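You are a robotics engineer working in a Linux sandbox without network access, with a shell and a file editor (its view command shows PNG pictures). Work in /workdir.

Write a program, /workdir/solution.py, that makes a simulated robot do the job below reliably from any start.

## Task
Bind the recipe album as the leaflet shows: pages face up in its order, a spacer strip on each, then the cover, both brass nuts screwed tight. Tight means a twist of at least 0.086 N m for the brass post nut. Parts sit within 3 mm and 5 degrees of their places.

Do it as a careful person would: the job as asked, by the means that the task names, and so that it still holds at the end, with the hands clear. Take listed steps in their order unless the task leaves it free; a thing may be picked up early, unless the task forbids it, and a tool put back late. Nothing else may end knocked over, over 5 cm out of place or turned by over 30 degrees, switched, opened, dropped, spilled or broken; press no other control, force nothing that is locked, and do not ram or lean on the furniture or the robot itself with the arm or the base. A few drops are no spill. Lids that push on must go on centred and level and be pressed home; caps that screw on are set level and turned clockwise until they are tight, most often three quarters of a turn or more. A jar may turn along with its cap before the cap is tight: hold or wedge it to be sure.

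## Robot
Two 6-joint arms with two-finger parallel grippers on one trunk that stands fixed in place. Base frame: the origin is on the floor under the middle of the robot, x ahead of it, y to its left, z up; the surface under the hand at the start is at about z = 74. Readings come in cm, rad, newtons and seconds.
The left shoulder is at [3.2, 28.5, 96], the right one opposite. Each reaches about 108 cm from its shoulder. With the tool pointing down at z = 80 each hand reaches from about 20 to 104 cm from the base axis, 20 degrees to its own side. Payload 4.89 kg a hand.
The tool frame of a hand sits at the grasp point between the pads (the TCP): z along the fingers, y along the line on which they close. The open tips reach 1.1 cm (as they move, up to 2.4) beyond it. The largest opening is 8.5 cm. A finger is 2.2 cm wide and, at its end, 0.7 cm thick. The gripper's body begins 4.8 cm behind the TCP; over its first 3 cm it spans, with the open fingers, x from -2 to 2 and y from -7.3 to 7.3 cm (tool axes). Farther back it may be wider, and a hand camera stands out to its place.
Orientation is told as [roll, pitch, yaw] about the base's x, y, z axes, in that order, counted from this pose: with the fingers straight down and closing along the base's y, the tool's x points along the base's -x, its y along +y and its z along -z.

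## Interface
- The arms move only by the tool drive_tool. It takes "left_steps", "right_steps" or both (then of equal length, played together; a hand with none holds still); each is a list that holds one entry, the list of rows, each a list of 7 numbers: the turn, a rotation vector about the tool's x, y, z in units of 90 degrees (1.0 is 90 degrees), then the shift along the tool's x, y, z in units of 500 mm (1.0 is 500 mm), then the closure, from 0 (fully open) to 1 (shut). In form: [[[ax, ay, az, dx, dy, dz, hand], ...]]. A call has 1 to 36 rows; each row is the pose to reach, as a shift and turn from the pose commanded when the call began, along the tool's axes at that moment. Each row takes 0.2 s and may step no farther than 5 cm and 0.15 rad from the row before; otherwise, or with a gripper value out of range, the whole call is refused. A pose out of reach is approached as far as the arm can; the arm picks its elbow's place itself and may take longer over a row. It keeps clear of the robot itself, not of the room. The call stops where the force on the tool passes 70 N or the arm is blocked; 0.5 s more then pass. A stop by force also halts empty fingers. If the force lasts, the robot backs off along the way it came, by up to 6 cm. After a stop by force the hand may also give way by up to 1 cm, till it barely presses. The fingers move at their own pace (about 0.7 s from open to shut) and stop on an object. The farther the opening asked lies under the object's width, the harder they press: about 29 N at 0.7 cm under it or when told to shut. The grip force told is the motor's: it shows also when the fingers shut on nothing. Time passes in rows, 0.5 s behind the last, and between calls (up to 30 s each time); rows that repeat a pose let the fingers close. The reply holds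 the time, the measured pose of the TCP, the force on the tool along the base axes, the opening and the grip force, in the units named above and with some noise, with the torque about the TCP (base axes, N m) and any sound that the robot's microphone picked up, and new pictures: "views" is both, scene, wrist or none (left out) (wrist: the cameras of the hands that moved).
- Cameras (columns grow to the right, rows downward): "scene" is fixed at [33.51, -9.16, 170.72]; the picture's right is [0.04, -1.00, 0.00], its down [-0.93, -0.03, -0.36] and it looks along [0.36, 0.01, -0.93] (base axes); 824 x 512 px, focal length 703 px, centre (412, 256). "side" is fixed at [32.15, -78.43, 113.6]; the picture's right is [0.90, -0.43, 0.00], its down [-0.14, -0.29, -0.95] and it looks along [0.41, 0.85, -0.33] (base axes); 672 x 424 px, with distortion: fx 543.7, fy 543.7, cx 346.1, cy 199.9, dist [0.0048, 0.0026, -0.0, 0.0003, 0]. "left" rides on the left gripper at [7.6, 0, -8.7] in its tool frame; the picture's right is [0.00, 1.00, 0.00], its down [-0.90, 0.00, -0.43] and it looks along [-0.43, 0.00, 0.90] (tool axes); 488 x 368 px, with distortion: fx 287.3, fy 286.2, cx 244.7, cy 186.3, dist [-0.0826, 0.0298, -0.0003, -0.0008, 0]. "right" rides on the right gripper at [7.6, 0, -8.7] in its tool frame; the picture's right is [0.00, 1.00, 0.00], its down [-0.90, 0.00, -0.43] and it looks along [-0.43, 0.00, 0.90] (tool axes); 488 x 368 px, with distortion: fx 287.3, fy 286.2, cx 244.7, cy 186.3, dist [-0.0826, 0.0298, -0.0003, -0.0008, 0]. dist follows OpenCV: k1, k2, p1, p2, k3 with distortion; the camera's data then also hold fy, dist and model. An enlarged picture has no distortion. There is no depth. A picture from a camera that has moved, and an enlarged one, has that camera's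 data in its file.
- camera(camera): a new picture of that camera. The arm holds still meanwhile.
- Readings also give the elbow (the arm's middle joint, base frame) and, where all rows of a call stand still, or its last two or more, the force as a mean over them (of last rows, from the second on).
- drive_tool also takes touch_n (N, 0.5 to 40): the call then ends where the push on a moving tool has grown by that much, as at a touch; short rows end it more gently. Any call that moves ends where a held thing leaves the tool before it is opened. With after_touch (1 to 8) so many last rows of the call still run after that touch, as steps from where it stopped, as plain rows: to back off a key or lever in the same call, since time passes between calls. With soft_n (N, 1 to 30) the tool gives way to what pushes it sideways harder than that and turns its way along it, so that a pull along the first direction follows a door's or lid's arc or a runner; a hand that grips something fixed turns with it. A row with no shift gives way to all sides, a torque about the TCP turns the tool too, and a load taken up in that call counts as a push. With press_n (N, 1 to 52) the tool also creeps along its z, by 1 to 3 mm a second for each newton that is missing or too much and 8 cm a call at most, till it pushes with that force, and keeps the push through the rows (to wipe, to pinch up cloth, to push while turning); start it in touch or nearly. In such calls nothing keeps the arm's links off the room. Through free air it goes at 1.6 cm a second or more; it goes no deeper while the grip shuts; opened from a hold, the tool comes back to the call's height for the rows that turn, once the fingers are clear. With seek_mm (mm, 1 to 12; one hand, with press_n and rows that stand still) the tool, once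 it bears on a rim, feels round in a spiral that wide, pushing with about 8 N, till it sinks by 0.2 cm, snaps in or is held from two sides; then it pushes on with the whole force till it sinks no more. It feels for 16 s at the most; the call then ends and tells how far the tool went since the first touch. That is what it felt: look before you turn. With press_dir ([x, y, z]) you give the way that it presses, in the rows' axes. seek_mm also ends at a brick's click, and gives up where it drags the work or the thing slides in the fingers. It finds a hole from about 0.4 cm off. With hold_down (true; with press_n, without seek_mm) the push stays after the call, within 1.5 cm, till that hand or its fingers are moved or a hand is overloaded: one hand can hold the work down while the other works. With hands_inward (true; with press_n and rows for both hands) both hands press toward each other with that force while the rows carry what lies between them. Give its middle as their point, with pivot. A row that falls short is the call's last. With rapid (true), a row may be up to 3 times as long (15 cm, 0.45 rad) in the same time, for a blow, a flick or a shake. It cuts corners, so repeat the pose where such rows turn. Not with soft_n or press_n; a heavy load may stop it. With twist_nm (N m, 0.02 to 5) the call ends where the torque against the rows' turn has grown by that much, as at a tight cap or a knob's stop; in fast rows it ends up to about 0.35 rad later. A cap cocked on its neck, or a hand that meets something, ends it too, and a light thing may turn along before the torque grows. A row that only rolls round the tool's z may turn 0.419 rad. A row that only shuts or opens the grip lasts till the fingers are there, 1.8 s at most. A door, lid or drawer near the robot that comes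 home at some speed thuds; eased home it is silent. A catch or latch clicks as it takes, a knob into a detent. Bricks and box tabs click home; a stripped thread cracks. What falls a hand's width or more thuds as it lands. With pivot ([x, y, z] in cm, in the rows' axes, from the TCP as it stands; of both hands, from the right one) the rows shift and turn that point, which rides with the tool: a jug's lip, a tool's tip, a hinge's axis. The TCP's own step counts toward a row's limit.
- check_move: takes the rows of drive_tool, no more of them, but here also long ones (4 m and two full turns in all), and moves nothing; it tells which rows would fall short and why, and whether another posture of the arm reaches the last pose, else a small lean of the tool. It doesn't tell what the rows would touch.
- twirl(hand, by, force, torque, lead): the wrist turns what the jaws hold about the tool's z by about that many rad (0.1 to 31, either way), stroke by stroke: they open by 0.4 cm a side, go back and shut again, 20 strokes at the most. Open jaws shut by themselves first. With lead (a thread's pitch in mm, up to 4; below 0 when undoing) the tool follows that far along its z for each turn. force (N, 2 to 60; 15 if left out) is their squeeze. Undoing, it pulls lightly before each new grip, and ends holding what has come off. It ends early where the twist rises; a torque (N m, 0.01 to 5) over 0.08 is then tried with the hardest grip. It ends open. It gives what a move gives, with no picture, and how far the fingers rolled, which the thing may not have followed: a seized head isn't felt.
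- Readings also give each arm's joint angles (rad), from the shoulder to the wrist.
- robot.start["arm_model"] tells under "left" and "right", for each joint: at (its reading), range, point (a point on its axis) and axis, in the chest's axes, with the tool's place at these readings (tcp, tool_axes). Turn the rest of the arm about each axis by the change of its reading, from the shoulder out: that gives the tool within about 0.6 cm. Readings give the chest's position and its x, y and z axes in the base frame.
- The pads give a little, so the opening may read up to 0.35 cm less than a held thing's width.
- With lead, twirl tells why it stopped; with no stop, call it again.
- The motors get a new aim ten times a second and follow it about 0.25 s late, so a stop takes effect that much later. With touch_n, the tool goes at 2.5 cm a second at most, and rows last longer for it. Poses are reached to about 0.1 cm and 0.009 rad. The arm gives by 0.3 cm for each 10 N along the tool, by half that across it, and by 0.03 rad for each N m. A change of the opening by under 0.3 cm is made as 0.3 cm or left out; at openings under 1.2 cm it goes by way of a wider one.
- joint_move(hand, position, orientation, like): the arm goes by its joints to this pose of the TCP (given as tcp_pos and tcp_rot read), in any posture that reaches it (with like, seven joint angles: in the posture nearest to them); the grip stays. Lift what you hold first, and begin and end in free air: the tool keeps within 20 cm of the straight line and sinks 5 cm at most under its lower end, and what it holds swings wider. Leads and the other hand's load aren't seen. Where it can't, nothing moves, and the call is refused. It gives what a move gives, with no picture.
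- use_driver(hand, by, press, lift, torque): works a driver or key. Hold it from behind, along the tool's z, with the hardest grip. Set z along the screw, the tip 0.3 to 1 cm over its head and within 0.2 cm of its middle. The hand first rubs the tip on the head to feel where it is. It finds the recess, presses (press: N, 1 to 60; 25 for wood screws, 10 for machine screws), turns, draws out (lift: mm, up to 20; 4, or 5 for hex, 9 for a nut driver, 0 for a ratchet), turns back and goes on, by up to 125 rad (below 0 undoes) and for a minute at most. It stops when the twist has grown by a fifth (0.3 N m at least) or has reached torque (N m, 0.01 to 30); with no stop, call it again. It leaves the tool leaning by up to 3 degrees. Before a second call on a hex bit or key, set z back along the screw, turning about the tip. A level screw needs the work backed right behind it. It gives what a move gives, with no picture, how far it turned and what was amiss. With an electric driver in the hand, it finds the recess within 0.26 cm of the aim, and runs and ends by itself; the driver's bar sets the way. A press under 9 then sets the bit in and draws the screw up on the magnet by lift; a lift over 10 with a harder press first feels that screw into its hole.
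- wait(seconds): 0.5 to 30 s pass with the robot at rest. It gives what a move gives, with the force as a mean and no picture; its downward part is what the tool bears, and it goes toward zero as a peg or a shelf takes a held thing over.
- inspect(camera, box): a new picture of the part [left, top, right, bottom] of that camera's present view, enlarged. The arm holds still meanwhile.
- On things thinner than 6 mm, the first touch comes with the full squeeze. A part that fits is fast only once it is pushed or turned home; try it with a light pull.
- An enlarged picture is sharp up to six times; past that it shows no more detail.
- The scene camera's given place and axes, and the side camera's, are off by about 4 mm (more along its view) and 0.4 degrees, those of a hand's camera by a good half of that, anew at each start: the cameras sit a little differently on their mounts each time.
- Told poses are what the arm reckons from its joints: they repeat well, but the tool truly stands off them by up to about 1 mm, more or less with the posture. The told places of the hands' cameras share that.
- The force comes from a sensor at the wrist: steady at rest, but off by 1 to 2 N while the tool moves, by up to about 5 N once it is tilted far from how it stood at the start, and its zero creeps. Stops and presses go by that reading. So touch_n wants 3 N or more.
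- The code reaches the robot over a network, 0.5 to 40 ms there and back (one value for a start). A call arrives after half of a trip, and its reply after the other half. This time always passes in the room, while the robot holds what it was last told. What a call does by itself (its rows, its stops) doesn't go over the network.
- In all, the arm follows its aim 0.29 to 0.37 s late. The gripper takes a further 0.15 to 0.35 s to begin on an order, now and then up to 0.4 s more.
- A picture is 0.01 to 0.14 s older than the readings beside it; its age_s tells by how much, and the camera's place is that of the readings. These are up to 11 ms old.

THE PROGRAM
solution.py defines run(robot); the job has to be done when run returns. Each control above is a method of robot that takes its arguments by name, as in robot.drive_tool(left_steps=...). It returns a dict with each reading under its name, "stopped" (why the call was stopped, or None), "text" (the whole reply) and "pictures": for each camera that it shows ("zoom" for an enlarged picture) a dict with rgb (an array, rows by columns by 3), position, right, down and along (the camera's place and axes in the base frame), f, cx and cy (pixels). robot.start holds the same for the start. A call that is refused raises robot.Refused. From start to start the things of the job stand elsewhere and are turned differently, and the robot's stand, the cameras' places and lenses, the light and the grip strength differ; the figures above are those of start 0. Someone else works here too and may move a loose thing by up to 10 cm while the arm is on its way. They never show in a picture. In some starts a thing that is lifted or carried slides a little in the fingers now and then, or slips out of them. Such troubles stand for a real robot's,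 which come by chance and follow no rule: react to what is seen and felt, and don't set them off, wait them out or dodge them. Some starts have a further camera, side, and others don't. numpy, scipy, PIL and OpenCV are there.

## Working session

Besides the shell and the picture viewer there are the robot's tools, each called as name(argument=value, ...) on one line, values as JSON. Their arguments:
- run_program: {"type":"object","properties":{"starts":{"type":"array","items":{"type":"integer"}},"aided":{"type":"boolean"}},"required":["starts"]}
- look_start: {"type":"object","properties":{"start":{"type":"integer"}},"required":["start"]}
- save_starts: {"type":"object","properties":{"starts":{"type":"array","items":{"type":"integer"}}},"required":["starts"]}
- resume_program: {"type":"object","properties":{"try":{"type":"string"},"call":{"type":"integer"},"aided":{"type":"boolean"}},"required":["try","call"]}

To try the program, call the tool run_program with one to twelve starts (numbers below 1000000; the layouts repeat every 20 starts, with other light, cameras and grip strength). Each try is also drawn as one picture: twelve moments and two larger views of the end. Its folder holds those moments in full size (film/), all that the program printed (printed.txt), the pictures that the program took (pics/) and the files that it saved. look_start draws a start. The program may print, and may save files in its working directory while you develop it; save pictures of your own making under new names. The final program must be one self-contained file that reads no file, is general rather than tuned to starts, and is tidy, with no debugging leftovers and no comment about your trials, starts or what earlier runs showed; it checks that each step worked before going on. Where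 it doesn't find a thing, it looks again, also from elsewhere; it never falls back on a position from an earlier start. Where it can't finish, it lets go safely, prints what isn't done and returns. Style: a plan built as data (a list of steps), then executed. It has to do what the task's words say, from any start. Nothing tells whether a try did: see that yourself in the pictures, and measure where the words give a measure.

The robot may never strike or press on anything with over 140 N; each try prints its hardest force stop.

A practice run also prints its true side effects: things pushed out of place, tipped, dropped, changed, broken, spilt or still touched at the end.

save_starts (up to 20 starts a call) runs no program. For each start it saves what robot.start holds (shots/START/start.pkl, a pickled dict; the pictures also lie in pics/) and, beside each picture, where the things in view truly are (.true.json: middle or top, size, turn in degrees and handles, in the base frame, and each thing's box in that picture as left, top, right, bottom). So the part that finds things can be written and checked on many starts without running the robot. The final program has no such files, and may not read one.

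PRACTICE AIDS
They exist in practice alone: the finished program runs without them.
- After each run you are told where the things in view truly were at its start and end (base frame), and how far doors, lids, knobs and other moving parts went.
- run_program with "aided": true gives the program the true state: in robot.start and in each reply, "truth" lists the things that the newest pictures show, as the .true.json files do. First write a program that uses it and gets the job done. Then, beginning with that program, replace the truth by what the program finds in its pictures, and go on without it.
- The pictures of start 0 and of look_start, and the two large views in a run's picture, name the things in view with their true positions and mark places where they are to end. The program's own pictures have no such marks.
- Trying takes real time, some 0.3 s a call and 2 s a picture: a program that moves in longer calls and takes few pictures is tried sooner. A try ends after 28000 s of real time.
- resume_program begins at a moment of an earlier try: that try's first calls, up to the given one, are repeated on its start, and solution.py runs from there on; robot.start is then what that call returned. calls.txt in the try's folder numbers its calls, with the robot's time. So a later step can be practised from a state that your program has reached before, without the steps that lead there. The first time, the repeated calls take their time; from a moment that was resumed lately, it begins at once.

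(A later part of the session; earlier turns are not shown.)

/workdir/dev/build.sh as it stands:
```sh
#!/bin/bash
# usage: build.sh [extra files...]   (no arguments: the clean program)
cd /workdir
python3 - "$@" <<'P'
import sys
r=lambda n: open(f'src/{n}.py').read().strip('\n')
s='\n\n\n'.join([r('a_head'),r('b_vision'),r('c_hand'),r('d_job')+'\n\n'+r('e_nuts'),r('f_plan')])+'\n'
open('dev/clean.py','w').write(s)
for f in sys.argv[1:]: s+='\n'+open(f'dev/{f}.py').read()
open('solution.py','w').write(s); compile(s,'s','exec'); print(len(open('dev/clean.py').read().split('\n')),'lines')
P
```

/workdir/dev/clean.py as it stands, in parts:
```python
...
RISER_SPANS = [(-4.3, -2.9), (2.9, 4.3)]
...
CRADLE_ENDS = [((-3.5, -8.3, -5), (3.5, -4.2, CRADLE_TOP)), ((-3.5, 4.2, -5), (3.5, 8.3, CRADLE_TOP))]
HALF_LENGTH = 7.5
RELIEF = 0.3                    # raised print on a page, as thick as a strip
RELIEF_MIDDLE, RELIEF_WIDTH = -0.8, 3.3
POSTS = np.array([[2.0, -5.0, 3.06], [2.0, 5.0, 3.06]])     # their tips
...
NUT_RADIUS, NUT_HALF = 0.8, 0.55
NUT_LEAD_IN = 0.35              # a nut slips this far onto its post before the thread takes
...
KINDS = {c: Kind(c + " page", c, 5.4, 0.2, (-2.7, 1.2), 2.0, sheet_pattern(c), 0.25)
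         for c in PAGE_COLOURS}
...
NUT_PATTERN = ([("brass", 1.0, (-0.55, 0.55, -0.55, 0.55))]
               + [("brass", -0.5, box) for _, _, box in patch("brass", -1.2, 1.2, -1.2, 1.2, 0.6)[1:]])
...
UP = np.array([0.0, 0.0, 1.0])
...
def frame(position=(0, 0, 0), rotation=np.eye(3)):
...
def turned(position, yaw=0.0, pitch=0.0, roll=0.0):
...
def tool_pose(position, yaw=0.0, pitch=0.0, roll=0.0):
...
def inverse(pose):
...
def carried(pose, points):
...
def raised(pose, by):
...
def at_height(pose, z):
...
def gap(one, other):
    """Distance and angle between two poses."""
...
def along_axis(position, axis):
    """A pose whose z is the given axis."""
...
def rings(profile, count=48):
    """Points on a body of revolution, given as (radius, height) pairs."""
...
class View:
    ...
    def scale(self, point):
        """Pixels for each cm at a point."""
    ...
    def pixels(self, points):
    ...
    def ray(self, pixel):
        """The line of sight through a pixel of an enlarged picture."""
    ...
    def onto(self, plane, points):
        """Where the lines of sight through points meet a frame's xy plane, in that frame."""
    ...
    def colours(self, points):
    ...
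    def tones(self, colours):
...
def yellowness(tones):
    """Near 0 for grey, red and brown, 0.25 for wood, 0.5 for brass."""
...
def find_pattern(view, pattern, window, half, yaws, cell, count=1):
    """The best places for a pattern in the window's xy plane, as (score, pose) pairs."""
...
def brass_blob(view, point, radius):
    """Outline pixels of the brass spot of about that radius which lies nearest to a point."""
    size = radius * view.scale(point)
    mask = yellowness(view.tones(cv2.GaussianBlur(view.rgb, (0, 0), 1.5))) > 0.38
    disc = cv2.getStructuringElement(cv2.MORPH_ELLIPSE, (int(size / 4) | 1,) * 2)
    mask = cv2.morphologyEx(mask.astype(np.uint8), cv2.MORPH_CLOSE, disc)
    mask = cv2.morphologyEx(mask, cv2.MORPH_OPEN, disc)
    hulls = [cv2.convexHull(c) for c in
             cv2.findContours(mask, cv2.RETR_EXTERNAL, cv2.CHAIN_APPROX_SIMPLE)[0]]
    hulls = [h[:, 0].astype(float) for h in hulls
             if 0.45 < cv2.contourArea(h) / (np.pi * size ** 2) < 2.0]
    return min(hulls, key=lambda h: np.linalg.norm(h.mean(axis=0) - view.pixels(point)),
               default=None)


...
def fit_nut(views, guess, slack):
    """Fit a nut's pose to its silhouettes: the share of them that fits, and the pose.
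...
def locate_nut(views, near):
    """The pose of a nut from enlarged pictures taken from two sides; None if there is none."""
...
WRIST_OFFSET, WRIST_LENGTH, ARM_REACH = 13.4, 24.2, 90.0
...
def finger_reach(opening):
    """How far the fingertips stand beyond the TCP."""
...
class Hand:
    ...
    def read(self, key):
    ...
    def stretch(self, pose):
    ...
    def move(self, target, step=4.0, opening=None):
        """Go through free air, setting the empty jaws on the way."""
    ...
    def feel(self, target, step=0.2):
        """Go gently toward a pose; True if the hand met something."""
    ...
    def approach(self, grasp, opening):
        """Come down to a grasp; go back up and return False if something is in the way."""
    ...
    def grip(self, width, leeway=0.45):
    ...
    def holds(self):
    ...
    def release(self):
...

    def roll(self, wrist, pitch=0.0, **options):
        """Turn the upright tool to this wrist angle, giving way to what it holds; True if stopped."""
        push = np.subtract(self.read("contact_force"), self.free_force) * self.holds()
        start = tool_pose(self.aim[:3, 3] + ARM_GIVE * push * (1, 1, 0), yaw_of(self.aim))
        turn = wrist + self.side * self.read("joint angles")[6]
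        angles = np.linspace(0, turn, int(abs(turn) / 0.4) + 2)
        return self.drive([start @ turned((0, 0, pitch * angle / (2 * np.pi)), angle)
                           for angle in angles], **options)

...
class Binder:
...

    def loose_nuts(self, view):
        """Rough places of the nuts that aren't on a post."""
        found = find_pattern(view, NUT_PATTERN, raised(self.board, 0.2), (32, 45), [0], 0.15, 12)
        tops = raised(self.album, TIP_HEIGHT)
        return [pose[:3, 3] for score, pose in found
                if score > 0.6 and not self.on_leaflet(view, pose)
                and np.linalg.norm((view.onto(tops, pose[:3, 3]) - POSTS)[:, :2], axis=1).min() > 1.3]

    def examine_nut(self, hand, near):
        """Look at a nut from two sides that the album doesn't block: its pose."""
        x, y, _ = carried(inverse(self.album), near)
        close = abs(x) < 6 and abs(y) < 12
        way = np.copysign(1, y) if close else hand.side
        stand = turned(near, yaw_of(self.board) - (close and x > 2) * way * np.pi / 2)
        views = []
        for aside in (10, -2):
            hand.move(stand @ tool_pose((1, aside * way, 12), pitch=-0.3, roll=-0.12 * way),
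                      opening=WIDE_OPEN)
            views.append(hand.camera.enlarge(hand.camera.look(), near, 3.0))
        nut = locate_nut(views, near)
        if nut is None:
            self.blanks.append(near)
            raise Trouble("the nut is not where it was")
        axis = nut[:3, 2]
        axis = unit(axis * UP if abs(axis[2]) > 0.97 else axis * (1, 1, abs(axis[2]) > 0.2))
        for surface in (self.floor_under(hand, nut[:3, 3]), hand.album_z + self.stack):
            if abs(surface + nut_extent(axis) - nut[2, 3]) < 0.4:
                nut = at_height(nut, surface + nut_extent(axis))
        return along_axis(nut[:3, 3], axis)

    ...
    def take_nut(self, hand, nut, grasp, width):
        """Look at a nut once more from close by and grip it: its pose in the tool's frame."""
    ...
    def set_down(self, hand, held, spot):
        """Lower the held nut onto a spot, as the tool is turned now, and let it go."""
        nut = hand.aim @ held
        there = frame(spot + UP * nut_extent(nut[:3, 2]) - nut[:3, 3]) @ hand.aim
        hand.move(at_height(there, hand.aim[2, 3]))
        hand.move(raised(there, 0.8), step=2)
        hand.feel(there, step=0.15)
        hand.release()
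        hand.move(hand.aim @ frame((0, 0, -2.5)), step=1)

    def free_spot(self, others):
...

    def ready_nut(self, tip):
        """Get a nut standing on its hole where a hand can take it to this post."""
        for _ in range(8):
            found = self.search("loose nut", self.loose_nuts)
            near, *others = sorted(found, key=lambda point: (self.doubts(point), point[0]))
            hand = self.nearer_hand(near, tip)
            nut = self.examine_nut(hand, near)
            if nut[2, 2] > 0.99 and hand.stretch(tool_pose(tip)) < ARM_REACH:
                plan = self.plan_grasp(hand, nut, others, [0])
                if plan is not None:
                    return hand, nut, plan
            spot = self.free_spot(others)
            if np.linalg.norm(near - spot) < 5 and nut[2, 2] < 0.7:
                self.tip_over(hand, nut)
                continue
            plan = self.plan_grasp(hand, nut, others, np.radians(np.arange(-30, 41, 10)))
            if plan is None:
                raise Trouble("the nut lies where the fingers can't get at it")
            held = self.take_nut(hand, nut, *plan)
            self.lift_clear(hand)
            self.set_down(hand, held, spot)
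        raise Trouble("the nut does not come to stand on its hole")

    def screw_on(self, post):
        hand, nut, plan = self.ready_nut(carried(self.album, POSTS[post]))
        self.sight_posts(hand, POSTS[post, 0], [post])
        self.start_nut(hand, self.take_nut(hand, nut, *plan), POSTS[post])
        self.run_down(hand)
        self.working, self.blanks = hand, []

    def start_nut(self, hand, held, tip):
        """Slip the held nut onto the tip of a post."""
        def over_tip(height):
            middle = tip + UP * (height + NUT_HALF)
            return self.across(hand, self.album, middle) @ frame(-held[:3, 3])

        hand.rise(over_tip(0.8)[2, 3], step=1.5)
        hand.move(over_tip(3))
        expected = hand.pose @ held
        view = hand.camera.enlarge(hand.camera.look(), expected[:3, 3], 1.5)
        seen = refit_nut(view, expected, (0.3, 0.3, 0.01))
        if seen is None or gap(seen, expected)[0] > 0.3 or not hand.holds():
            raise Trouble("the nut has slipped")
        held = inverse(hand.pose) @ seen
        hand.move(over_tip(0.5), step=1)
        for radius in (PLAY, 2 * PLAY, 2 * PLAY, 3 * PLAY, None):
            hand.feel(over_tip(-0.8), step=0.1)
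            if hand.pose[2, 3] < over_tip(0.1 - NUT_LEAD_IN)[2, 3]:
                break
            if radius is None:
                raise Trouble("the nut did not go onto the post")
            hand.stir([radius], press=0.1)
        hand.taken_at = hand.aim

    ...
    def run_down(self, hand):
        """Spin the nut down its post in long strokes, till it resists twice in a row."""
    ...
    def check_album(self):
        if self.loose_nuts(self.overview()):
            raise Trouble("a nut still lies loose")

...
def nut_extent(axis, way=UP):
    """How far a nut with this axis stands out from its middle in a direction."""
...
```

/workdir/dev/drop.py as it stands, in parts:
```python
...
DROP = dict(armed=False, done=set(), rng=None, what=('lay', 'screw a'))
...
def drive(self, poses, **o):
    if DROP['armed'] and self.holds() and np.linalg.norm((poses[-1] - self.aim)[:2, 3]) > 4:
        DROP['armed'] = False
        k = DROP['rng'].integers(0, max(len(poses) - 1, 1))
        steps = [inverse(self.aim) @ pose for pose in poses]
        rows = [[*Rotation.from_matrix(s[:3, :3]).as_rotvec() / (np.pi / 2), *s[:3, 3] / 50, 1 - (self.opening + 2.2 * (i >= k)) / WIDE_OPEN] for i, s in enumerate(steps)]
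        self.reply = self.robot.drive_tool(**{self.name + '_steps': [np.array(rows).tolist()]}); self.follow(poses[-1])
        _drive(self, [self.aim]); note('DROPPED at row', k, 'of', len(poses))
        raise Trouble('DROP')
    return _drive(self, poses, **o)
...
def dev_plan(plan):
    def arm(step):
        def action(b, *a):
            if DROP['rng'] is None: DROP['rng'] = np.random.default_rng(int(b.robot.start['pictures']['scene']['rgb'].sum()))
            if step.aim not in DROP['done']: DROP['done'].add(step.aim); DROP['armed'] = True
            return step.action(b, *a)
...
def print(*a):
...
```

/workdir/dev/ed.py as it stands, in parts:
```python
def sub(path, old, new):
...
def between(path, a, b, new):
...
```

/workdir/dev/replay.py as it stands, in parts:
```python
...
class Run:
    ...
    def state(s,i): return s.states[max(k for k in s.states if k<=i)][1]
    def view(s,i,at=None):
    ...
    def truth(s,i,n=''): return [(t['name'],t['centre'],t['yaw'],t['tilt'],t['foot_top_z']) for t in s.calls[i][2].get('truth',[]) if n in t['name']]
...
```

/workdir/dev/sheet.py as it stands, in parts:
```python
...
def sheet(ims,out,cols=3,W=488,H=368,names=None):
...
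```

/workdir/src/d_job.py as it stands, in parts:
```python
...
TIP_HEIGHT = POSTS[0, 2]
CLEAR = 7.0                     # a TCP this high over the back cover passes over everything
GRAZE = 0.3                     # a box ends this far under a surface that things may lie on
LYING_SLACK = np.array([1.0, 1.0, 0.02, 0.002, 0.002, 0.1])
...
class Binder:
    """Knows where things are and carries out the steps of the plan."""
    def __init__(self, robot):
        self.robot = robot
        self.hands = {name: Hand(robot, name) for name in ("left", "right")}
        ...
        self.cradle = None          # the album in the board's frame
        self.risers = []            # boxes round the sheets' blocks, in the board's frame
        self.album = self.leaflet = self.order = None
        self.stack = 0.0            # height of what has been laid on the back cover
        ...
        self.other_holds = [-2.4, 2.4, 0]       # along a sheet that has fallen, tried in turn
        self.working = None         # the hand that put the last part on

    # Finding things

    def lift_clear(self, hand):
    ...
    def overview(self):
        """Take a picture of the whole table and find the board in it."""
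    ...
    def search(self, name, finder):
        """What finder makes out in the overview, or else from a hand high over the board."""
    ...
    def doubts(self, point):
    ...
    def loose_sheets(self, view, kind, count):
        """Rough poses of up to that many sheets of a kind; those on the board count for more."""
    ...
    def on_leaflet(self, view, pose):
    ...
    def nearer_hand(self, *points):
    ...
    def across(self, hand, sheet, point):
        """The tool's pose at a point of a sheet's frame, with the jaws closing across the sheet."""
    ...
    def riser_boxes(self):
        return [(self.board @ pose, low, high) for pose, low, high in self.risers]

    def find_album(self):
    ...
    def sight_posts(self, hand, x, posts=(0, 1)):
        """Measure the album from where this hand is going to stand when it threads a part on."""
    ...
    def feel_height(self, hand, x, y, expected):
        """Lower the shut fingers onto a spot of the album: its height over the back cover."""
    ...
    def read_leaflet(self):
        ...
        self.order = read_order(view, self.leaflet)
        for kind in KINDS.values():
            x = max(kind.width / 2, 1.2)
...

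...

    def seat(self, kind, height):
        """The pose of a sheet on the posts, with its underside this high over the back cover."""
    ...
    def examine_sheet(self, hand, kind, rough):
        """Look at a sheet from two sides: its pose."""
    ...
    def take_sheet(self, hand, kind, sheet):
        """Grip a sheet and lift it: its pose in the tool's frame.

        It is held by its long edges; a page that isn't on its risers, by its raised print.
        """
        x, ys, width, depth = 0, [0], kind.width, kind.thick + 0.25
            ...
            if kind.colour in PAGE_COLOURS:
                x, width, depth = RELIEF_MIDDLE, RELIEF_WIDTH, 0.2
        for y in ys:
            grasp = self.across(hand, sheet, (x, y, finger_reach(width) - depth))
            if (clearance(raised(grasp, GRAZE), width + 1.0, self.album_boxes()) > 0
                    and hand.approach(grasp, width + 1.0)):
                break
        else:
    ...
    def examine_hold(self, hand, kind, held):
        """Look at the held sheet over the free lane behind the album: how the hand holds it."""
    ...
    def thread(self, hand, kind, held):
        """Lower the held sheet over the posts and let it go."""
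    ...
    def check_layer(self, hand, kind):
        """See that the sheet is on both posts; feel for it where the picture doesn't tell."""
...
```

View /tmp/v.png

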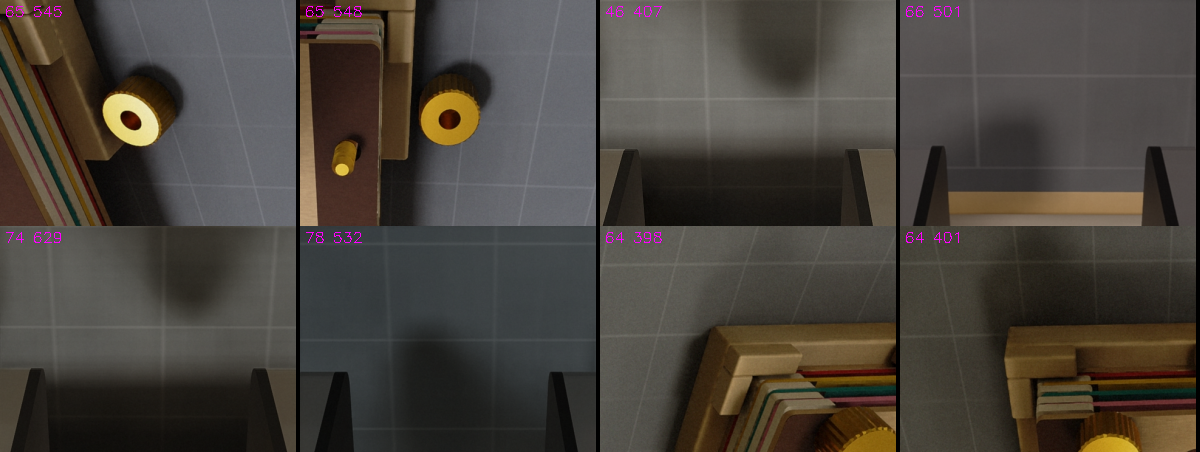

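```bash
cd /workdir && python3 - <<'P'
exec(open('dev/replay.py').read())
R=Run('027_start65')
ims=[]
for i in (545,548):
    v=R.view(i); y=yellowness(v.tones(cv2.GaussianBlur(v.rgb,(0,0),1.5)))
    print(v.camera.grey, brass_blob(v,np.array([68.3,5.2,75.1]),0.8) is not None)
    ims.append(cv2.applyColorMap(np.clip(y/0.7*255,0,255).astype(np.uint8),cv2.COLORMAP_JET)[:,:,::-1])
    ims.append(np.dstack([(y>t)*255 for t in (0.38,0.44,0.5)]).astype(np.uint8))
sheet(ims,'/tmp/v.png',cols=4,W=300,H=226)
P
```

```text
[-0.01  0.05  4.62] False
[-0.01  0.05  4.62] True
```

View /tmp/v.png

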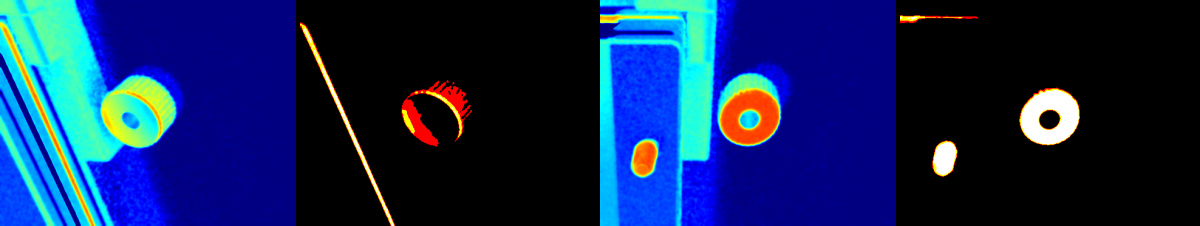

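```bash
cd /workdir && cp -r src dev/src_027 && python3 - <<'P'
exec(open('dev/ed.py').read())
sub(B,"""    mask = yellowness(view.tones(cv2.GaussianBlur(view.rgb, (0, 0), 1.5))) > 0.38
""","""    colours = cv2.GaussianBlur(view.rgb, (0, 0), 1.5)
    glare = colours[..., :2].min(axis=-1) > 235
    mask = yellowness(view.tones(colours)) > np.where(glare, 0.2, 0.38)
""")
sub(C,"""    def roll(self, wrist""",'''    def put(self, there):
        """Carry what is held to over a pose, lower it gently and let it go."""
        self.move(at_height(there, self.aim[2, 3]))
        self.move(raised(there, 0.8), step=2)
        self.feel(there, step=0.15)
        self.release()
        self.move(self.aim @ frame((0, 0, -2.5)), step=1)

    def roll(self, wrist''')
sub(D,"""        self.risers = []            # boxes round the sheets' blocks, in the board's frame
""","""        self.homes = {}             # where each kind of sheet lay on risers, in the board's frame
""")
sub(D,"""        self.working = None         # the hand that put the last part on
""","""        self.working = None         # the hand that put the last part on
        self.begun = None           # the post to which a nut was last taken
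""")
sub(D,"""        return [(self.board @ pose, low, high) for pose, low, high in self.risers]
""","""        return [(self.board @ home, (-x, y0, -2), (x, y1, -RELIEF))
                for name, homes in self.homes.items() for x in [max(KINDS[name].width / 2, 1.2)]
                for home in homes for y0, y1 in RISER_SPANS]
""")
between(D,"        for kind in KINDS.values():","    def seat(self",'''        for name, kind in KINDS.items():
            sheets = self.loose_sheets(overview, kind, 1 if kind.holes else len(self.order))
            self.homes[name] = [inverse(self.board) @ sheet for sheet in sheets]

    # Laying the sheets

    def lay(self, name, loose=1):
        """Put a sheet on the posts; loose is how many of its kind are left."""
        kind = KINDS[name]
        found = self.search(kind.name,
                            lambda view: self.loose_sheets(view, kind, loose + len(self.blanks)))
        rough, *others = sorted(found, key=lambda p: (self.doubts(p[:3, 3]), gap(p, self.album)[0]))
        home = self.free_home(name, rough, others)
        hand = self.nearer_hand(rough[:3, 3], home[:3, 3])
        if gap(rough, home)[0] > ASTRAY:
            held = self.take_sheet(hand, kind, self.examine_sheet(hand, kind, rough))
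            hand.put(home @ inverse(held))
            self.lift_clear(hand)
            rough = home
        self.sight_posts(hand, POSTS[0, 0] - kind.holes)
        held = self.take_sheet(hand, kind, self.examine_sheet(hand, kind, rough))
        self.thread(hand, kind, self.examine_hold(hand, kind, held))
        self.check_layer(hand, kind)
        self.working, self.blanks = hand, []

    def free_home(self, name, sheet, others):
        """The nearest free risers for a sheet: one that has fallen is laid back on them first."""
        homes = [self.board @ home for home in self.homes[name]]
        free = [home for home in homes if all(gap(home, other)[0] > ASTRAY for other in others)]
        return min(free, key=lambda home: gap(home, sheet)[0], default=sheet)

''')
sub(D,"""GRAZE = 0.3 ""","""ASTRAY = 1.2                    # a sheet that is this far from where it lay has left its risers
GRAZE = 0.3 """)
sub(D,"""        It is held by its long edges; a page that isn't on its risers, by its raised print.
""","""        It is held by its long edges, from the height of the lower one if it leans; a page that
        isn't on its risers, by its raised print.
""")
sub(D,"""                x, width, depth = RELIEF_MIDDLE, RELIEF_WIDTH, 0.2
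""","""                x, width, depth = RELIEF_MIDDLE, RELIEF_WIDTH, 0.2
            else:
                lean = np.arctan2(sheet[2, 0], sheet[2, 2])
                sheet = raised(sheet @ turned((0, 0, 0), pitch=lean), -abs(sheet[2, 0]) * width / 2)
                width *= np.cos(lean)
""")
between(E,"    def loose_nuts(self","    def examine_nut(self",'''    def loose_nuts(self, view, capped):
        """Rough places of the nuts, but for those on the capped posts."""
        found = find_pattern(view, NUT_PATTERN, raised(self.board, 0.2), (32, 45), [0], 0.15, 12)
        level, places = raised(self.album, TIP_HEIGHT), []
        for score, pose in found:
            high = view.onto(level, pose[:3, 3])
            if (score > 0.6 and not self.on_leaflet(view, pose)
                    and all(np.linalg.norm((high - tip)[:2]) > 1.3 for tip in capped)):
                on_cover = np.all(np.abs(high[:2]) < (HALF_WIDTH, HALF_LENGTH))
                places.append(carried(level, high) if on_cover else pose[:3, 3])
        return places

''')
sub(A,"HALF_LENGTH = 7.5\n","HALF_WIDTH, HALF_LENGTH = 2.7, 7.5\n")
sub(E,"        for aside in (10, -2):","        for aside in np.add((10, -2), 3 * (self.doubts(near) % 3)):")
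sub(E,"""        there = frame(spot + UP * nut_extent(nut[:3, 2]) - nut[:3, 3]) @ hand.aim
        hand.move(at_height(there, hand.aim[2, 3]))
        hand.move(raised(there, 0.8), step=2)
        hand.feel(there, step=0.15)
        hand.release()
        hand.move(hand.aim @ frame((0, 0, -2.5)), step=1)
""","""        hand.put(frame(spot + UP * nut_extent(nut[:3, 2]) - nut[:3, 3]) @ hand.aim)
""")
sub(E,'''    def ready_nut(self, tip):
        """Get a nut standing on its hole where a hand can take it to this post."""
''','''    def ready_nut(self, post):
        """Get a nut standing on its hole where a hand can take it to this post."""
        tip = carried(self.album, POSTS[post])
''')
sub(E,'self.search("loose nut", self.loose_nuts)','self.search("loose nut", lambda view: self.loose_nuts(view, POSTS[:post]))')
sub(E,"""            if nut[2, 2] > 0.99 and hand.stretch(tool_pose(tip)) < ARM_REACH:
""","""            if (nut[2, 2] > 0.99 and np.linalg.norm(near - tip) > 3
                    and hand.stretch(tool_pose(tip)) < ARM_REACH):
""")
between(E,"    def screw_on(self","    def start_nut(self",'''    def screw_on(self, post):
        if self.begun != post or not self.regrip_nut(self.working, POSTS[post]):
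            self.begun = None
            hand, nut, plan = self.ready_nut(post)
            self.sight_posts(hand, POSTS[post, 0], [post])
            held = self.take_nut(hand, nut, *plan)
            self.working, self.begun, self.blanks = hand, post, []
            self.start_nut(hand, held, POSTS[post])
        self.run_down(self.working)

    def regrip_nut(self, hand, tip):
        """Grip the nut that sits on a post; False if the post feels bare."""
        top = self.feel_height(hand, *tip[:2], TIP_HEIGHT + 0.4)
        if not 0.15 < top - TIP_HEIGHT < 2 * NUT_HALF - NUT_LEAD_IN + 0.15:
            return False
        grasp = self.across(hand, self.album, (*tip[:2], top - 0.8 + finger_reach(0)))
        self.lift_clear(hand)
        if not hand.approach(grasp, 2 * NUT_RADIUS + 0.6):
            return False
        hand.grip(2 * NUT_RADIUS, leeway=0.3)
        return True

''')
sub(E,"self.loose_nuts(self.overview())","self.loose_nuts(self.overview(), POSTS)")
P
dev/build.sh; ls -t dev/x*.py | head -3; cat $(ls -t dev/x*.py | head -1); cat dev/ed.py
```

```text
1412 lines
dev/x4.py
dev/x3.py
dev/x2.py
def dev_run(robot):
    h=Hand(robot,'right'); h.opening=0.7
    def T(rep): return [t['yaw'] for t in rep['truth'] if 'nut' in t['name']][:1]
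    print('start',T(robot.camera(camera='right')))
    h.taken_at=h.aim; h.free_force=h.read('contact_force')
    for force,torque in ((40,0.14),(40,0.14),(60,0.2),(30,0.14),(60,0.3)):
        h.reply=robot.twirl(hand='right',by=8,force=force,torque=torque,lead=0.8)
        h.aim,h.opening,h.taken_at=h.pose,h.read('opening'),None
        print(force,torque,h.reply['clock'],T(h.reply),h.reply['text'].split('chest axes')[1][55:].replace('\n',' | ')[:160])
    print([k for k in h.reply if not k.startswith(('left','right'))])
    h.roll(-1.0); t0=h.read('wrist_torque')[2]; h.free_force=h.read('contact_force'); h.jaws(0); print('grip',h.read('grasp_force'),h.read('opening'))
    for i in range(4):
        h.drive([h.aim@turned((0,0,0),a) for a in (0.05,0.1,0.15,0.15,0.15)]); print(round(h.read('wrist_torque')[2]-t0,3),T(h.reply),end='; ')
    h.release()
def sub(path, old, new):
    s=open(path).read(); assert s.count(old)==1,(path,old,s.count(old)); open(path,'w').write(s.replace(old,new))
def between(path, a, b, new):
    s=open(path).read(); i=s.index(a); j=s.index(b,i) if b else len(s); open(path,'w').write(s[:i]+new+s[j:])
A,B,C,D,E,F=[f'src/{n}.py' for n in ('a_head','b_vision','c_hand','d_job','e_nuts','f_plan')]
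```

```bash
cd /workdir && cat > dev/t10.py <<'P'
exec(open('dev/replay.py').read())
import re,os,types
from multiprocessing import Pool
def one(d):
    out=[]
    try:
        R=Run(os.path.basename(d)); L=open(R.dir+'/log.txt').read().split('\n')
    except Exception as e: return [('skip',d)]
    ins=[]; step=''
    for l in L:
        if l.startswith('=='): step=l
        if ' inspect ' in l and 'examine_nut' in l: ins.append(int(re.search(r'#(\d+)',l)[1]))
        if '> locate_nut' in l:
            vs=[R.view(i) for i in ins[-2:]]
            T=[np.array(t[1]) for i in ins[-2:] for t in R.truth(i-1,'nut')]
            near=vs[1].eye+vs[1].ray(vs[1].centre)*0
            m=re.search(r'near \[(.*)\]',l)
            if m: near=np.array(m[1].split(),float)
            else: near=min(T,key=lambda t:np.linalg.norm(vs[1].pixels(t)-np.array(vs[1].rgb.shape[1::-1])/2))
            n=locate_nut(vs,near)
            out.append(('nut',d[5:],ins[-1],None if n is None else round(min(np.linalg.norm(n[:3,3]-t) for t in T),2),'None' in l))
        if 'camera scene' in l and 'screw a nut' in step:
            i=int(re.search(r'#(\d+)',l)[1]); st=R.state(i)['b']; v=R.view(i)
            post=int('left post' in step); album=st['board']@st['cradle']
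            f=find_pattern(v,NUT_PATTERN,raised(st['board'],0.2),(32,45),[0],0.15,30)
            sc=[s for s,p in f if min(np.linalg.norm((v.onto(raised(album,3.06),p[:3,3])-t)[:2]) for t in POSTS[post:])<1.3]
            out.append(('post',d[5:],i,round(max(sc+[0]),2)))
    return out
if __name__=='__main__':
    res=sum(Pool(8).map(one,sorted(glob.glob('runs/02[457]_*'))),[])
    N=[r for r in res if r[0]=='nut']; print(len(N),[r for r in N if r[3] is None or r[3]>0.25 or r[4]])
    Q=sorted([r for r in res if r[0]=='post'],key=lambda r:-r[3]); print(len(Q),Q[:12]); print([r for r in res if r[0]=='skip'])
P
nproc; time python3 dev/t10.py
```

```text
2
171 [('nut', '025_start54', 498, None, True), ('nut', '025_start54', 506, None, True), ('nut', '025_start54', 514, None, True), ('nut', '025_start54', 522, None, True), ('nut', '027_start54', 486, None, True), ('nut', '027_start54', 497, None, True), ('nut', '027_start54', 508, np.float64(1.06), True), ('nut', '027_start54', 519, np.float64(1.13), True), ('nut', '027_start54', 530, np.float64(1.15), True), ('nut', '027_start64', 401, None, True), ('nut', '027_start65', 548, None, True), ('nut', '027_start65', 559, None, True), ('nut', '027_start65', 570, None, True), ('nut', '027_start65', 581, None, True), ('nut', '027_start65', 592, np.float64(0.07), True)]
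171 [('post', '027_start54', 477, np.float64(0.97)), ('post', '027_start54', 488, np.float64(0.97)), ('post', '027_start54', 499, np.float64(0.97)), ('post', '027_start54', 510, np.float64(0.97)), ('post', '027_start54', 521, np.float64(0.97)), ('post', '027_start65', 539, np.float64(0.64)), ('post', '024_start37', 373, np.float64(0.63)), ('post', '027_start65', 550, np.float64(0.63)), ('post', '027_start65', 583, np.float64(0.63)), ('post', '027_start65', 561, np.float64(0.62)), ('post', '027_start65', 572, np.float64(0.62)), ('post', '024_start18', 456, np.float64(0.54))]
[]
real	1m29.864s
user	2m52.809s
sys	0m2.884s
```

```bash
cd /workdir && python3 - <<'P'
exec(open('dev/replay.py').read())
R=Run('027_start65'); near=np.array([68.3,5.2,75.1])
vs=[R.view(i) for i in (545,548)]
t=np.array([68.4,5.6,76.2])
for v in vs:
    b=brass_blob(v,near,0.8); print(None if b is None else cv2.contourArea(b.astype(np.float32))/(np.pi*(0.8*v.scale(near))**2))
    print(v.colours(t+rings([(0.55,0)],6)).round())
for axis in [UP, *rings([(0.5, 0.87)], 6)]:
    s,n=fit_nut(vs,along_axis(t-UP*0.55,axis),np.full(6,0.5)); print(round(s,2),n[:3,3],n[:3,2])
P
```

```text
None
[[236. 229. 175.]
 [236. 225. 167.]
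 [236. 222. 137.]
 [229. 211. 118.]
 [231. 214. 125.]
 [237. 225. 152.]]
1.0318684845520039
[[175. 131.  26.]
 [181. 137.  29.]
 [192. 149.  37.]
 [191. 148.  32.]
 [186. 141.  30.]
 [179. 136.  29.]]
0.72 [68.39  5.59 75.71] [0.   0.01 1.  ]
0.69 [68.38  5.63 75.7 ] [0.01 0.11 0.99]
0.69 [68.38  5.63 75.7 ] [0.   0.11 0.99]
0.56 [68.39  5.62 75.7 ] [-0.14  0.69  0.71]
0.71 [68.38  5.62 75.7 ] [0.01 0.09 1.  ]
0.69 [68.38  5.59 75.7 ] [ 0.01 -0.04  1.  ]
0.5 [68.39  5.64 75.75] [ 0.14 -0.27  0.95]
```

```bash
cd /workdir && python3 - <<'P'
exec(open('dev/ed.py').read())
sub(B,"""    glare = colours[..., :2].min(axis=-1) > 235
    mask = yellowness(view.tones(colours)) > np.where(glare, 0.2, 0.38)
""","""    tones = view.tones(colours)
    glare = (colours[..., 1] > 195) & (tones[..., 0] < 0.12)
    mask = yellowness(tones) > np.where(glare, 0.2, 0.38)
""")
sub(E,"""            if (score > 0.6 and not self.on_leaflet(view, pose)
                    and all(np.linalg.norm((high - tip)[:2]) > 1.3 for tip in capped)):
                on_cover = np.all(np.abs(high[:2]) < (HALF_WIDTH, HALF_LENGTH))
""","""            on_cover = np.all(np.abs(high[:2]) < (HALF_WIDTH, HALF_LENGTH))
            if (score > (0.75 if on_cover else 0.6) and not self.on_leaflet(view, pose)
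                    and all(np.linalg.norm((high - tip)[:2]) > 1.3 for tip in capped)):
""")
s=open('dev/t10.py').read()
i=s.index("            f=find_pattern"); j=s.index("    return out")
s=s[:i]+"""            b=Binder.__new__(Binder); vars(b).update(st); b.album=album
            T=[np.array(t[1]) for t in R.truth(i,'nut')]
            f=find_pattern(v,NUT_PATTERN,raised(st['board'],0.2),(32,45),[0],0.15,12)
            for p in b.loose_nuts(v,POSTS[:post]):
                out.append(('post',d[5:],i,round(float(min(np.linalg.norm(p-t) for t in T)),2),carried(inverse(album),p).round(1).tolist()))
"""+s[j:]
open('dev/t10.py','w').write(s)
P
dev/build.sh; python3 dev/t10.py | sed 's/np.float64//g'
```

```text
1413 lines
171 [('nut', '025_start54', 498, None, True), ('nut', '025_start54', 506, None, True), ('nut', '025_start54', 514, None, True), ('nut', '025_start54', 522, None, True), ('nut', '027_start54', 486, None, True), ('nut', '027_start54', 497, None, True), ('nut', '027_start54', 508, (1.06), True), ('nut', '027_start54', 519, (1.13), True), ('nut', '027_start54', 530, (1.15), True), ('nut', '027_start64', 401, None, True), ('nut', '027_start65', 548, (0.11), True), ('nut', '027_start65', 559, (0.09), True), ('nut', '027_start65', 570, (0.12), True), ('nut', '027_start65', 581, (0.09), True), ('nut', '027_start65', 592, (0.07), True)]
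235 [('post', '025_start50', 479, 0.91, [6.1, 26.5, -1.2]), ('post', '025_start50', 525, 0.9, [-24.9, 0.2, -1.2]), ('post', '025_start52', 470, 0.9, [-23.9, -1.2, -1.2]), ('post', '025_start52', 422, 0.88, [-24.9, -0.8, -1.2]), ('post', '027_start64', 521, 0.88, [0.9, -11.4, -1.2]), ('post', '027_start19', 471, 0.87, [-25.6, -10.6, -1.2]), ('post', '024_start18', 456, 0.86, [-24.5, 4.5, -1.2]), ('post', '024_start18', 548, 0.85, [-27.0, 5.4, -1.2]), ('post', '027_start19', 423, 0.85, [-25.1, -11.2, -1.2]), ('post', '027_start19', 604, 0.85, [-24.8, -10.9, -1.2]), ('post', '024_start39', 549, 0.84, [-25.0, -9.6, -1.2]), ('post', '024_start4', 463, 0.83, [-22.1, -4.0, -1.2])]
[]
```

```bash
cd /workdir && python3 - <<'P'
exec(open('dev/ed.py').read())
sub('dev/drop.py',"""    if DROP['armed'] and self.holds() and np.linalg.norm((poses[-1] - self.aim)[:2, 3]) > 4:
        DROP['armed'] = False
""","""    carry = DROP['armed'] and self.holds() and (np.linalg.norm((poses[-1] - self.aim)[:2, 3]) > 4 or (poses[-1] - self.aim)[2, 3] < -2)
    if carry: DROP['armed'] -= 1
    if carry and not DROP['armed']:
""")
sub('dev/drop.py',"DROP['armed'] = True","DROP['armed'] = DROP['rng'].integers(1, 3)")
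P
dev/build.sh rec drop
```

```text
1413 lines
```

run_program(starts=[81,83,86,87,89,90,92,94], aided=true)

```text
start 81: the program ran to its end; ended at 698 s after 451 calls; force stops 0; side effects: none; picture: runs/028_start81/film.png
truly, at the start (base frame, cm): red recipe page middle [72.7, 29.0, 76.1], turned -90.0 degrees; spacer strip middle [55.5, 6.0, 76.0], turned -90.0 degrees; yellow recipe page middle [72.7, -17.0, 76.1], turned -90.0 degrees; spacer strip middle [51.0, 6.0, 76.0], turned -90.0 degrees; teal recipe page middle [53.3, 29.0, 76.1], turned -90.0 degrees; spacer strip middle [55.5, -17.0, 76.0], turned -90.0 degrees; pink recipe page middle [63.0, 29.0, 76.1], turned -90.0 degrees; spacer strip middle [51.0, -17.0, 76.0], turned -90.0 degrees; album title cover middle [63.5, -17.0, 76.0], turned -90.0 degrees; brass post nut middle [71.1, -6.7, 75.6], turned -76.0 degrees; brass post nut middle [63.8, -5.1, 75.6], turned 149.0 degrees; album back cover middle [64.0, 6.0, 77.9], turned -90.0 degrees; grey project board middle [63.0, 6.0, 75.5], turned -90.0 degrees; album leaflet middle [90.1, -4.1, 87.3], turned -89.0 degrees
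truly, at the end (base frame, cm): red recipe page middle [63.7, 6.0, 76.8], turned -90.0 degrees; spacer strip middle [65.8, 6.0, 76.9], turned -90.0 degrees; yellow recipe page middle [63.8, 5.9, 77.3], turned -90.0 degrees; spacer strip middle [65.8, 5.9, 77.4], turned -90.0 degrees; teal recipe page middle [67.7, 8.2, 77.5], turned -90.0 degrees; spacer strip middle [55.4, -17.0, 76.0], turned -90.0 degrees; pink recipe page middle [62.8, 29.0, 76.1], turned -90.0 degrees; spacer strip middle [50.9, -17.0, 76.0], turned -90.0 degrees; album title cover middle [63.4, -17.0, 76.0], turned -90.0 degrees; brass post nut middle [70.5, -6.5, 75.6], turned -78.0 degrees; brass post nut middle [63.6, -5.1, 75.6], turned 149.0 degrees
Not done: lay the teal page; seat the teal page; lay a strip on the te
clock 697.6 real 701 calls 452

start 83: the program ran to its end; ended at 1034 s after 656 calls; force stops 0; side effects: none; picture: runs/028_start83/film.png
truly, at the start (base frame, cm): red recipe page middle [72.7, 24.0, 76.1], turned -90.0 degrees; spacer strip middle [55.5, 1.0, 76.0], turned -90.0 degrees; yellow recipe page middle [72.7, -22.0, 76.1], turned -90.0 degrees; spacer strip middle [51.0, 1.0, 76.0], turned -90.0 degrees; teal recipe page middle [53.3, 24.0, 76.1], turned -90.0 degrees; spacer strip middle [55.5, -22.0, 76.0], turned -90.0 degrees; pink recipe page middle [63.0, 24.0, 76.1], turned -90.0 degrees; spacer strip middle [51.0, -22.0, 76.0], turned -90.0 degrees; album title cover middle [63.5, -22.0, 76.0], turned -90.0 degrees; brass post nut middle [70.0, 10.0, 75.6], turned -175.0 degrees; brass post nut middle [63.4, -12.1, 75.6], turned 66.0 degrees; album back cover middle [64.0, 1.0, 77.9], turned -90.0 degrees; grey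 project board middle [63.0, 1.0, 75.5], turned -90.0 degrees
truly, at the end (base frame, cm): red recipe page middle [64.0, 0.9, 76.8], turned -90.0 degrees; spacer strip middle [66.0, 0.9, 76.9], turned -90.0 degrees; yellow recipe page middle [64.0, 1.0, 77.3], turned -90.0 degrees; spacer strip middle [66.0, 0.9, 77.4], turned -89.0 degrees; teal recipe page middle [64.0, 0.9, 77.8], turned -90.0 degrees; spacer strip middle [66.1, 1.0, 77.9], turned -90.0 degrees; pink recipe page middle [70.8, 4.6, 76.0], turned -90.0 degrees; spacer strip middle [51.0, -22.0, 76.0], turned -90.0 degrees; album title cover middle [63.5, -22.0, 76.0], turned -90.0 degrees; brass post nut middle [69.9, 10.1, 75.6], turned -170.0 degrees; brass post nut middle [63.4, -12.1, 75.6], turned 66.0 degrees
Not done: lay the pink page; seat the pink page; lay a strip on the pi
clock 1034.3 real 1210 calls 657

start 86: the program ran to its end; ended at 924 s after 603 calls; force stops 0; side effects: none; picture: runs/028_start86/film.png
truly, at the start (base frame, cm): red recipe page middle [72.7, 24.0, 76.1], turned -90.0 degrees; spacer strip middle [55.5, 1.0, 76.0], turned -90.0 degrees; yellow recipe page middle [72.7, -22.0, 76.1], turned -90.0 degrees; spacer strip middle [51.0, 1.0, 76.0], turned -90.0 degrees; teal recipe page middle [53.3, 24.0, 76.1], turned -90.0 degrees; spacer strip middle [55.5, -22.0, 76.0], turned -90.0 degrees; pink recipe page middle [63.0, 24.0, 76.1], turned -90.0 degrees; spacer strip middle [51.0, -22.0, 76.0], turned -90.0 degrees; album title cover middle [63.5, -22.0, 76.0], turned -90.0 degrees; brass post nut middle [69.2, 2.7, 75.6], turned 91.0 degrees; brass post nut middle [75.3, -5.6, 75.6], turned 87.0 degrees; album back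 cover middle [64.0, 1.0, 77.9], turned -90.0 degrees; grey project board middle [63.0, 1.0, 75.5], turned -90.0 degrees; album leaflet middle [90.6, -0.8, 87.3], turned -87.0 degrees
truly, at the end (base frame, cm): red recipe page middle [63.9, 0.9, 76.8], turned -90.0 degrees; spacer strip middle [66.0, 1.0, 76.9], turned -90.0 degrees; yellow recipe page middle [63.9, 1.0, 77.3], turned -90.0 degrees; spacer strip middle [68.1, 2.6, 75.2], turned -90.0 degrees; teal recipe page middle [64.0, 0.9, 77.8], turned -90.0 degrees; spacer strip middle [65.9, 1.0, 77.4], turned -90.0 degrees; pink recipe page middle [67.5, 2.4, 77.8], turned -90.0 degrees; spacer strip middle [66.0, 1.0, 77.9], turned -90.0 degrees; album title cover middle [63.5, -22.0, 76.0], turned -90.0 degrees; brass post nut middle [69.7, 2.7, 75.6], turned 89.0 degrees; brass post nut middle [75.3, -5.6, 75.6], turned 87.0 degrees
Not done: lay the pink page; seat the pink page; lay a strip on the pi
clock 924.3 real 1042 calls 604

start 87: the program ran to its end; ended at 1455 s after 962 calls; force stops 1, the hardest at 70 N; side effects: none; picture: runs/028_start87/film.png
truly, at the start (base frame, cm): red recipe page middle [72.7, 24.0, 76.1], turned -90.0 degrees; spacer strip middle [55.5, 1.0, 76.0], turned -90.0 degrees; yellow recipe page middle [72.7, -22.0, 76.1], turned -90.0 degrees; spacer strip middle [51.0, 1.0, 76.0], turned -90.0 degrees; teal recipe page middle [53.3, 24.0, 76.1], turned -90.0 degrees; spacer strip middle [55.5, -22.0, 76.0], turned -90.0 degrees; pink recipe page middle [63.0, 24.0, 76.1], turned -90.0 degrees; spacer strip middle [51.0, -22.0, 76.0], turned -90.0 degrees; album title cover middle [63.5, -22.0, 76.0], turned -90.0 degrees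; brass post nut middle [60.5, 14.2, 75.6], turned -87.0 degrees; brass post nut middle [75.5, 3.3, 75.6], turned -14.0 degrees; album back cover middle [64.0, 1.0, 77.9], turned -90.0 degrees; grey project board middle [63.0, 1.0, 75.5], turned -90.0 degrees; album leaflet middle [91.6, -9.5, 87.3], turned -90.0 degrees
truly, at the end (base frame, cm): red recipe page middle [64.0, 0.9, 76.8], turned -90.0 degrees; spacer strip middle [65.9, 0.9, 76.9], turned -90.0 degrees; yellow recipe page middle [64.0, 0.9, 77.3], turned -90.0 degrees; spacer strip middle [66.0, 0.9, 77.4], turned -90.0 degrees; teal recipe page middle [64.0, 1.0, 77.8], turned -90.0 degrees; spacer strip middle [66.0, 1.0, 77.9], turned -89.0 degrees; pink recipe page middle [64.0, 1.0, 78.3], turned -89.0 degrees; spacer strip middle [66.0, 1.0, 78.4], turned -89.0 degrees; album title cover middle [64.0, 1.0, 78.7], turned -89.0 degrees; brass post nut middle [66.0, -4.1, 79.3], turned -102.0 degrees; brass post nut middle [65.9, 5.9, 79.3], turned -120.0 degrees
The album is bound: red, yellow, teal, pink, the cover, both nuts tigh
clock 1455.2 real 1943 calls 963

start 89: the program ran to its end; ended at 1118 s after 755 calls; force stops 0; side effects: none; picture: runs/028_start89/film.png
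truly, at the start (base frame, cm): red recipe page middle [72.7, 24.0, 76.1], turned -90.0 degrees; spacer strip middle [55.5, 1.0, 76.0], turned -90.0 degrees; yellow recipe page middle [72.7, -22.0, 76.1], turned -90.0 degrees; spacer strip middle [51.0, 1.0, 76.0], turned -90.0 degrees; teal recipe page middle [53.3, 24.0, 76.1], turned -90.0 degrees; spacer strip middle [55.5, -22.0, 76.0], turned -90.0 degrees; pink recipe page middle [63.0, 24.0, 76.1], turned -90.0 degrees; spacer strip middle [51.0, -22.0, 76.0], turned -90.0 degrees; album title cover middle [63.5, -22.0, 76.0], turned -90.0 degrees; brass post nut middle [76.6, 11.5, 75.6], turned 89.0 degrees; brass post nut middle [62.4, 11.8, 75.6], turned 13.0 degrees; album back cover middle [64.0, 1.0, 77.9], turned -90.0 degrees; grey project board middle [63.0, 1.0, 75.5], turned -90.0 degrees; album leaflet middle [91.3, 2.0, 87.3], turned -90.0 degrees
truly, at the end (base frame, cm): red recipe page middle [64.0, 1.0, 76.8], turned -90.0 degrees; spacer strip middle [66.0, 1.0, 76.9], turned -90.0 degrees; yellow recipe page middle [64.1, 0.9, 77.3], turned -90.0 degrees; spacer strip middle [66.1, 1.0, 77.4], turned -90.0 degrees; teal recipe page middle [64.0, 1.0, 77.8], turned -90.0 degrees; spacer strip middle [66.1, 1.0, 77.9], turned -90.0 degrees; pink recipe page middle [64.1, 1.0, 78.3], turned -90.0 degrees; spacer strip middle [66.0, 1.0, 78.4], turned -90.0 degrees; album title cover middle [68.5, -1.4, 77.0], turned -90.0 degrees; brass post nut middle [76.6, 11.5, 75.6], turned 89.0 degrees; brass post nut middle [62.4, 11.8, 75.6], turned 13.0 degrees
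Not done: lay the cover; seat the cover; screw a nut onto the right po
clock 1117.7 real 1264 calls 756

start 90: the program ran to its end; ended at 1875 s after 1202 calls; force stops 0; side effects: none; picture: runs/028_start90/film.png
truly, at the start (base frame, cm): red recipe page middle [77.7, 24.0, 76.1], turned -90.0 degrees; spacer strip middle [60.5, 1.0, 76.0], turned -90.0 degrees; yellow recipe page middle [77.7, -22.0, 76.1], turned -90.0 degrees; spacer strip middle [56.0, 1.0, 76.0], turned -90.0 degrees; teal recipe page middle [58.3, 24.0, 76.1], turned -90.0 degrees; spacer strip middle [60.5, -22.0, 76.0], turned -90.0 degrees; pink recipe page middle [68.0, 24.0, 76.1], turned -90.0 degrees; spacer strip middle [56.0, -22.0, 76.0], turned -90.0 degrees; album title cover middle [68.5, -22.0, 76.0], turned -90.0 degrees; brass post nut middle [77.4, -11.8, 75.6], turned 167.0 degrees; brass post nut middle [78.6, 10.7, 75.6], turned -44.0 degrees; album back cover middle [69.0, 1.0, 77.9], turned -90.0 degrees; grey project board middle [68.0, 1.0, 75.5], turned -90.0 degrees; album leaflet middle [95.4, 2.7, 87.3], turned -89.0 degrees
truly, at the end (base frame, cm): red recipe page middle [69.1, 0.9, 76.8], turned -90.0 degrees; spacer strip middle [71.0, 0.9, 76.9], turned -90.0 degrees; yellow recipe page middle [69.0, 1.0, 77.3], turned -90.0 degrees; spacer strip middle [71.0, 0.9, 77.4], turned -90.0 degrees; teal recipe page middle [69.0, 0.9, 77.8], turned -90.0 degrees; spacer strip middle [71.0, 0.9, 77.9], turned -90.0 degrees; pink recipe page middle [69.0, 0.9, 78.3], turned -90.0 degrees; spacer strip middle [71.0, 0.9, 78.4], turned -90.0 degrees; album title cover middle [69.1, 0.9, 78.7], turned -90.0 degrees; brass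 post nut middle [71.0, 5.9, 79.3], turned -26.0 degrees; brass post nut middle [71.0, -4.1, 79.3], turned -169.0 degrees
The album is bound: red, yellow, teal, pink, the cover, both nuts tigh
clock 1875.1 real 2350 calls 1203

start 92: the program ran to its end; ended at 1764 s after 1163 calls; force stops 0; side effects: none; picture: runs/028_start92/film.png
truly, at the start (base frame, cm): red recipe page middle [82.7, 24.0, 76.1], turned -90.0 degrees; spacer strip middle [65.5, 1.0, 76.0], turned -90.0 degrees; yellow recipe page middle [82.7, -22.0, 76.1], turned -90.0 degrees; spacer strip middle [61.0, 1.0, 76.0], turned -90.0 degrees; teal recipe page middle [63.3, 24.0, 76.1], turned -90.0 degrees; spacer strip middle [65.5, -22.0, 76.0], turned -90.0 degrees; pink recipe page middle [73.0, 24.0, 76.1], turned -90.0 degrees; spacer strip middle [61.0, -22.0, 76.0], turned -90.0 degrees; album title cover middle [73.5, -22.0, 76.0], turned -90.0 degrees; brass post nut middle [87.3, -11.0, 75.6], turned -58.0 degrees; brass post nut middle [81.6, -7.8, 75.6], turned 78.0 degrees; album back cover middle [74.0, 1.0, 77.9], turned -90.0 degrees; grey project board middle [73.0, 1.0, 75.5], turned -90.0 degrees
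truly, at the end (base frame, cm): red recipe page middle [74.5, 1.1, 76.8], turned -90.0 degrees; spacer strip middle [76.5, 1.1, 76.9], turned -90.0 degrees; yellow recipe page middle [74.4, 1.2, 77.3], turned -90.0 degrees; spacer strip middle [76.5, 1.1, 77.4], turned -90.0 degrees; teal recipe page middle [74.5, 1.1, 77.8], turned -90.0 degrees; spacer strip middle [76.5, 1.1, 77.9], turned -90.0 degrees; pink recipe page middle [74.5, 1.2, 78.3], turned -90.0 degrees; spacer strip middle [76.5, 1.2, 78.4], turned -90.0 degrees; album title cover middle [74.5, 1.2, 78.7], turned -90.0 degrees; brass post nut middle [76.5, 6.1, 79.3], turned 13.0 degrees; brass post nut middle [76.5, -3.9, 79.3], turned 68.0 degrees
The album is bound: red, yellow, teal, pink, the cover, both nuts tigh
clock 1763.8 real 2294 calls 1164

start 94: the program ran to its end; ended at 598 s after 375 calls; force stops 0; side effects: none; picture: runs/028_start94/film.png
truly, at the start (base frame, cm): red recipe page middle [77.7, 24.0, 76.1], turned -90.0 degrees; spacer strip middle [60.5, 1.0, 76.0], turned -90.0 degrees; yellow recipe page middle [77.7, -22.0, 76.1], turned -90.0 degrees; spacer strip middle [56.0, 1.0, 76.0], turned -90.0 degrees; teal recipe page middle [58.3, 24.0, 76.1], turned -90.0 degrees; spacer strip middle [60.5, -22.0, 76.0], turned -90.0 degrees; pink recipe page middle [68.0, 24.0, 76.1], turned -90.0 degrees; spacer strip middle [56.0, -22.0, 76.0], turned -90.0 degrees; album title cover middle [68.5, -22.0, 76.0], turned -90.0 degrees; brass post nut middle [71.9, 12.0, 75.6], turned 50.0 degrees; brass post nut middle [75.4, -0.8, 75.6], turned -80.0 degrees; album back cover middle [69.0, 1.0, 77.9], turned -90.0 degrees; grey project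 board middle [68.0, 1.0, 75.5], turned -90.0 degrees
truly, at the end (base frame, cm): red recipe page middle [69.0, 1.0, 76.8], turned -90.0 degrees; spacer strip middle [70.9, 1.0, 76.9], turned -90.0 degrees; yellow recipe page middle [69.0, 1.0, 77.3], turned -90.0 degrees; spacer strip middle [74.1, 1.3, 75.2], turned -90.0 degrees; teal recipe page middle [58.3, 24.0, 76.1], turned -90.0 degrees; spacer strip middle [60.5, -22.0, 76.0], turned -90.0 degrees; pink recipe page middle [68.0, 24.0, 76.1], turned -90.0 degrees; spacer strip middle [56.0, -22.0, 76.0], turned -90.0 degrees; album title cover middle [68.5, -22.0, 76.0], turned -90.0 degrees; brass post nut middle [71.9, 12.0, 75.6], turned 50.0 degrees; brass post nut middle [77.0, -0.8, 75.6], turned -79.0 degrees
Not done: lay a strip on the yellow page; seat the strip on the yellow
clock 597.7 real 599 calls 376
```

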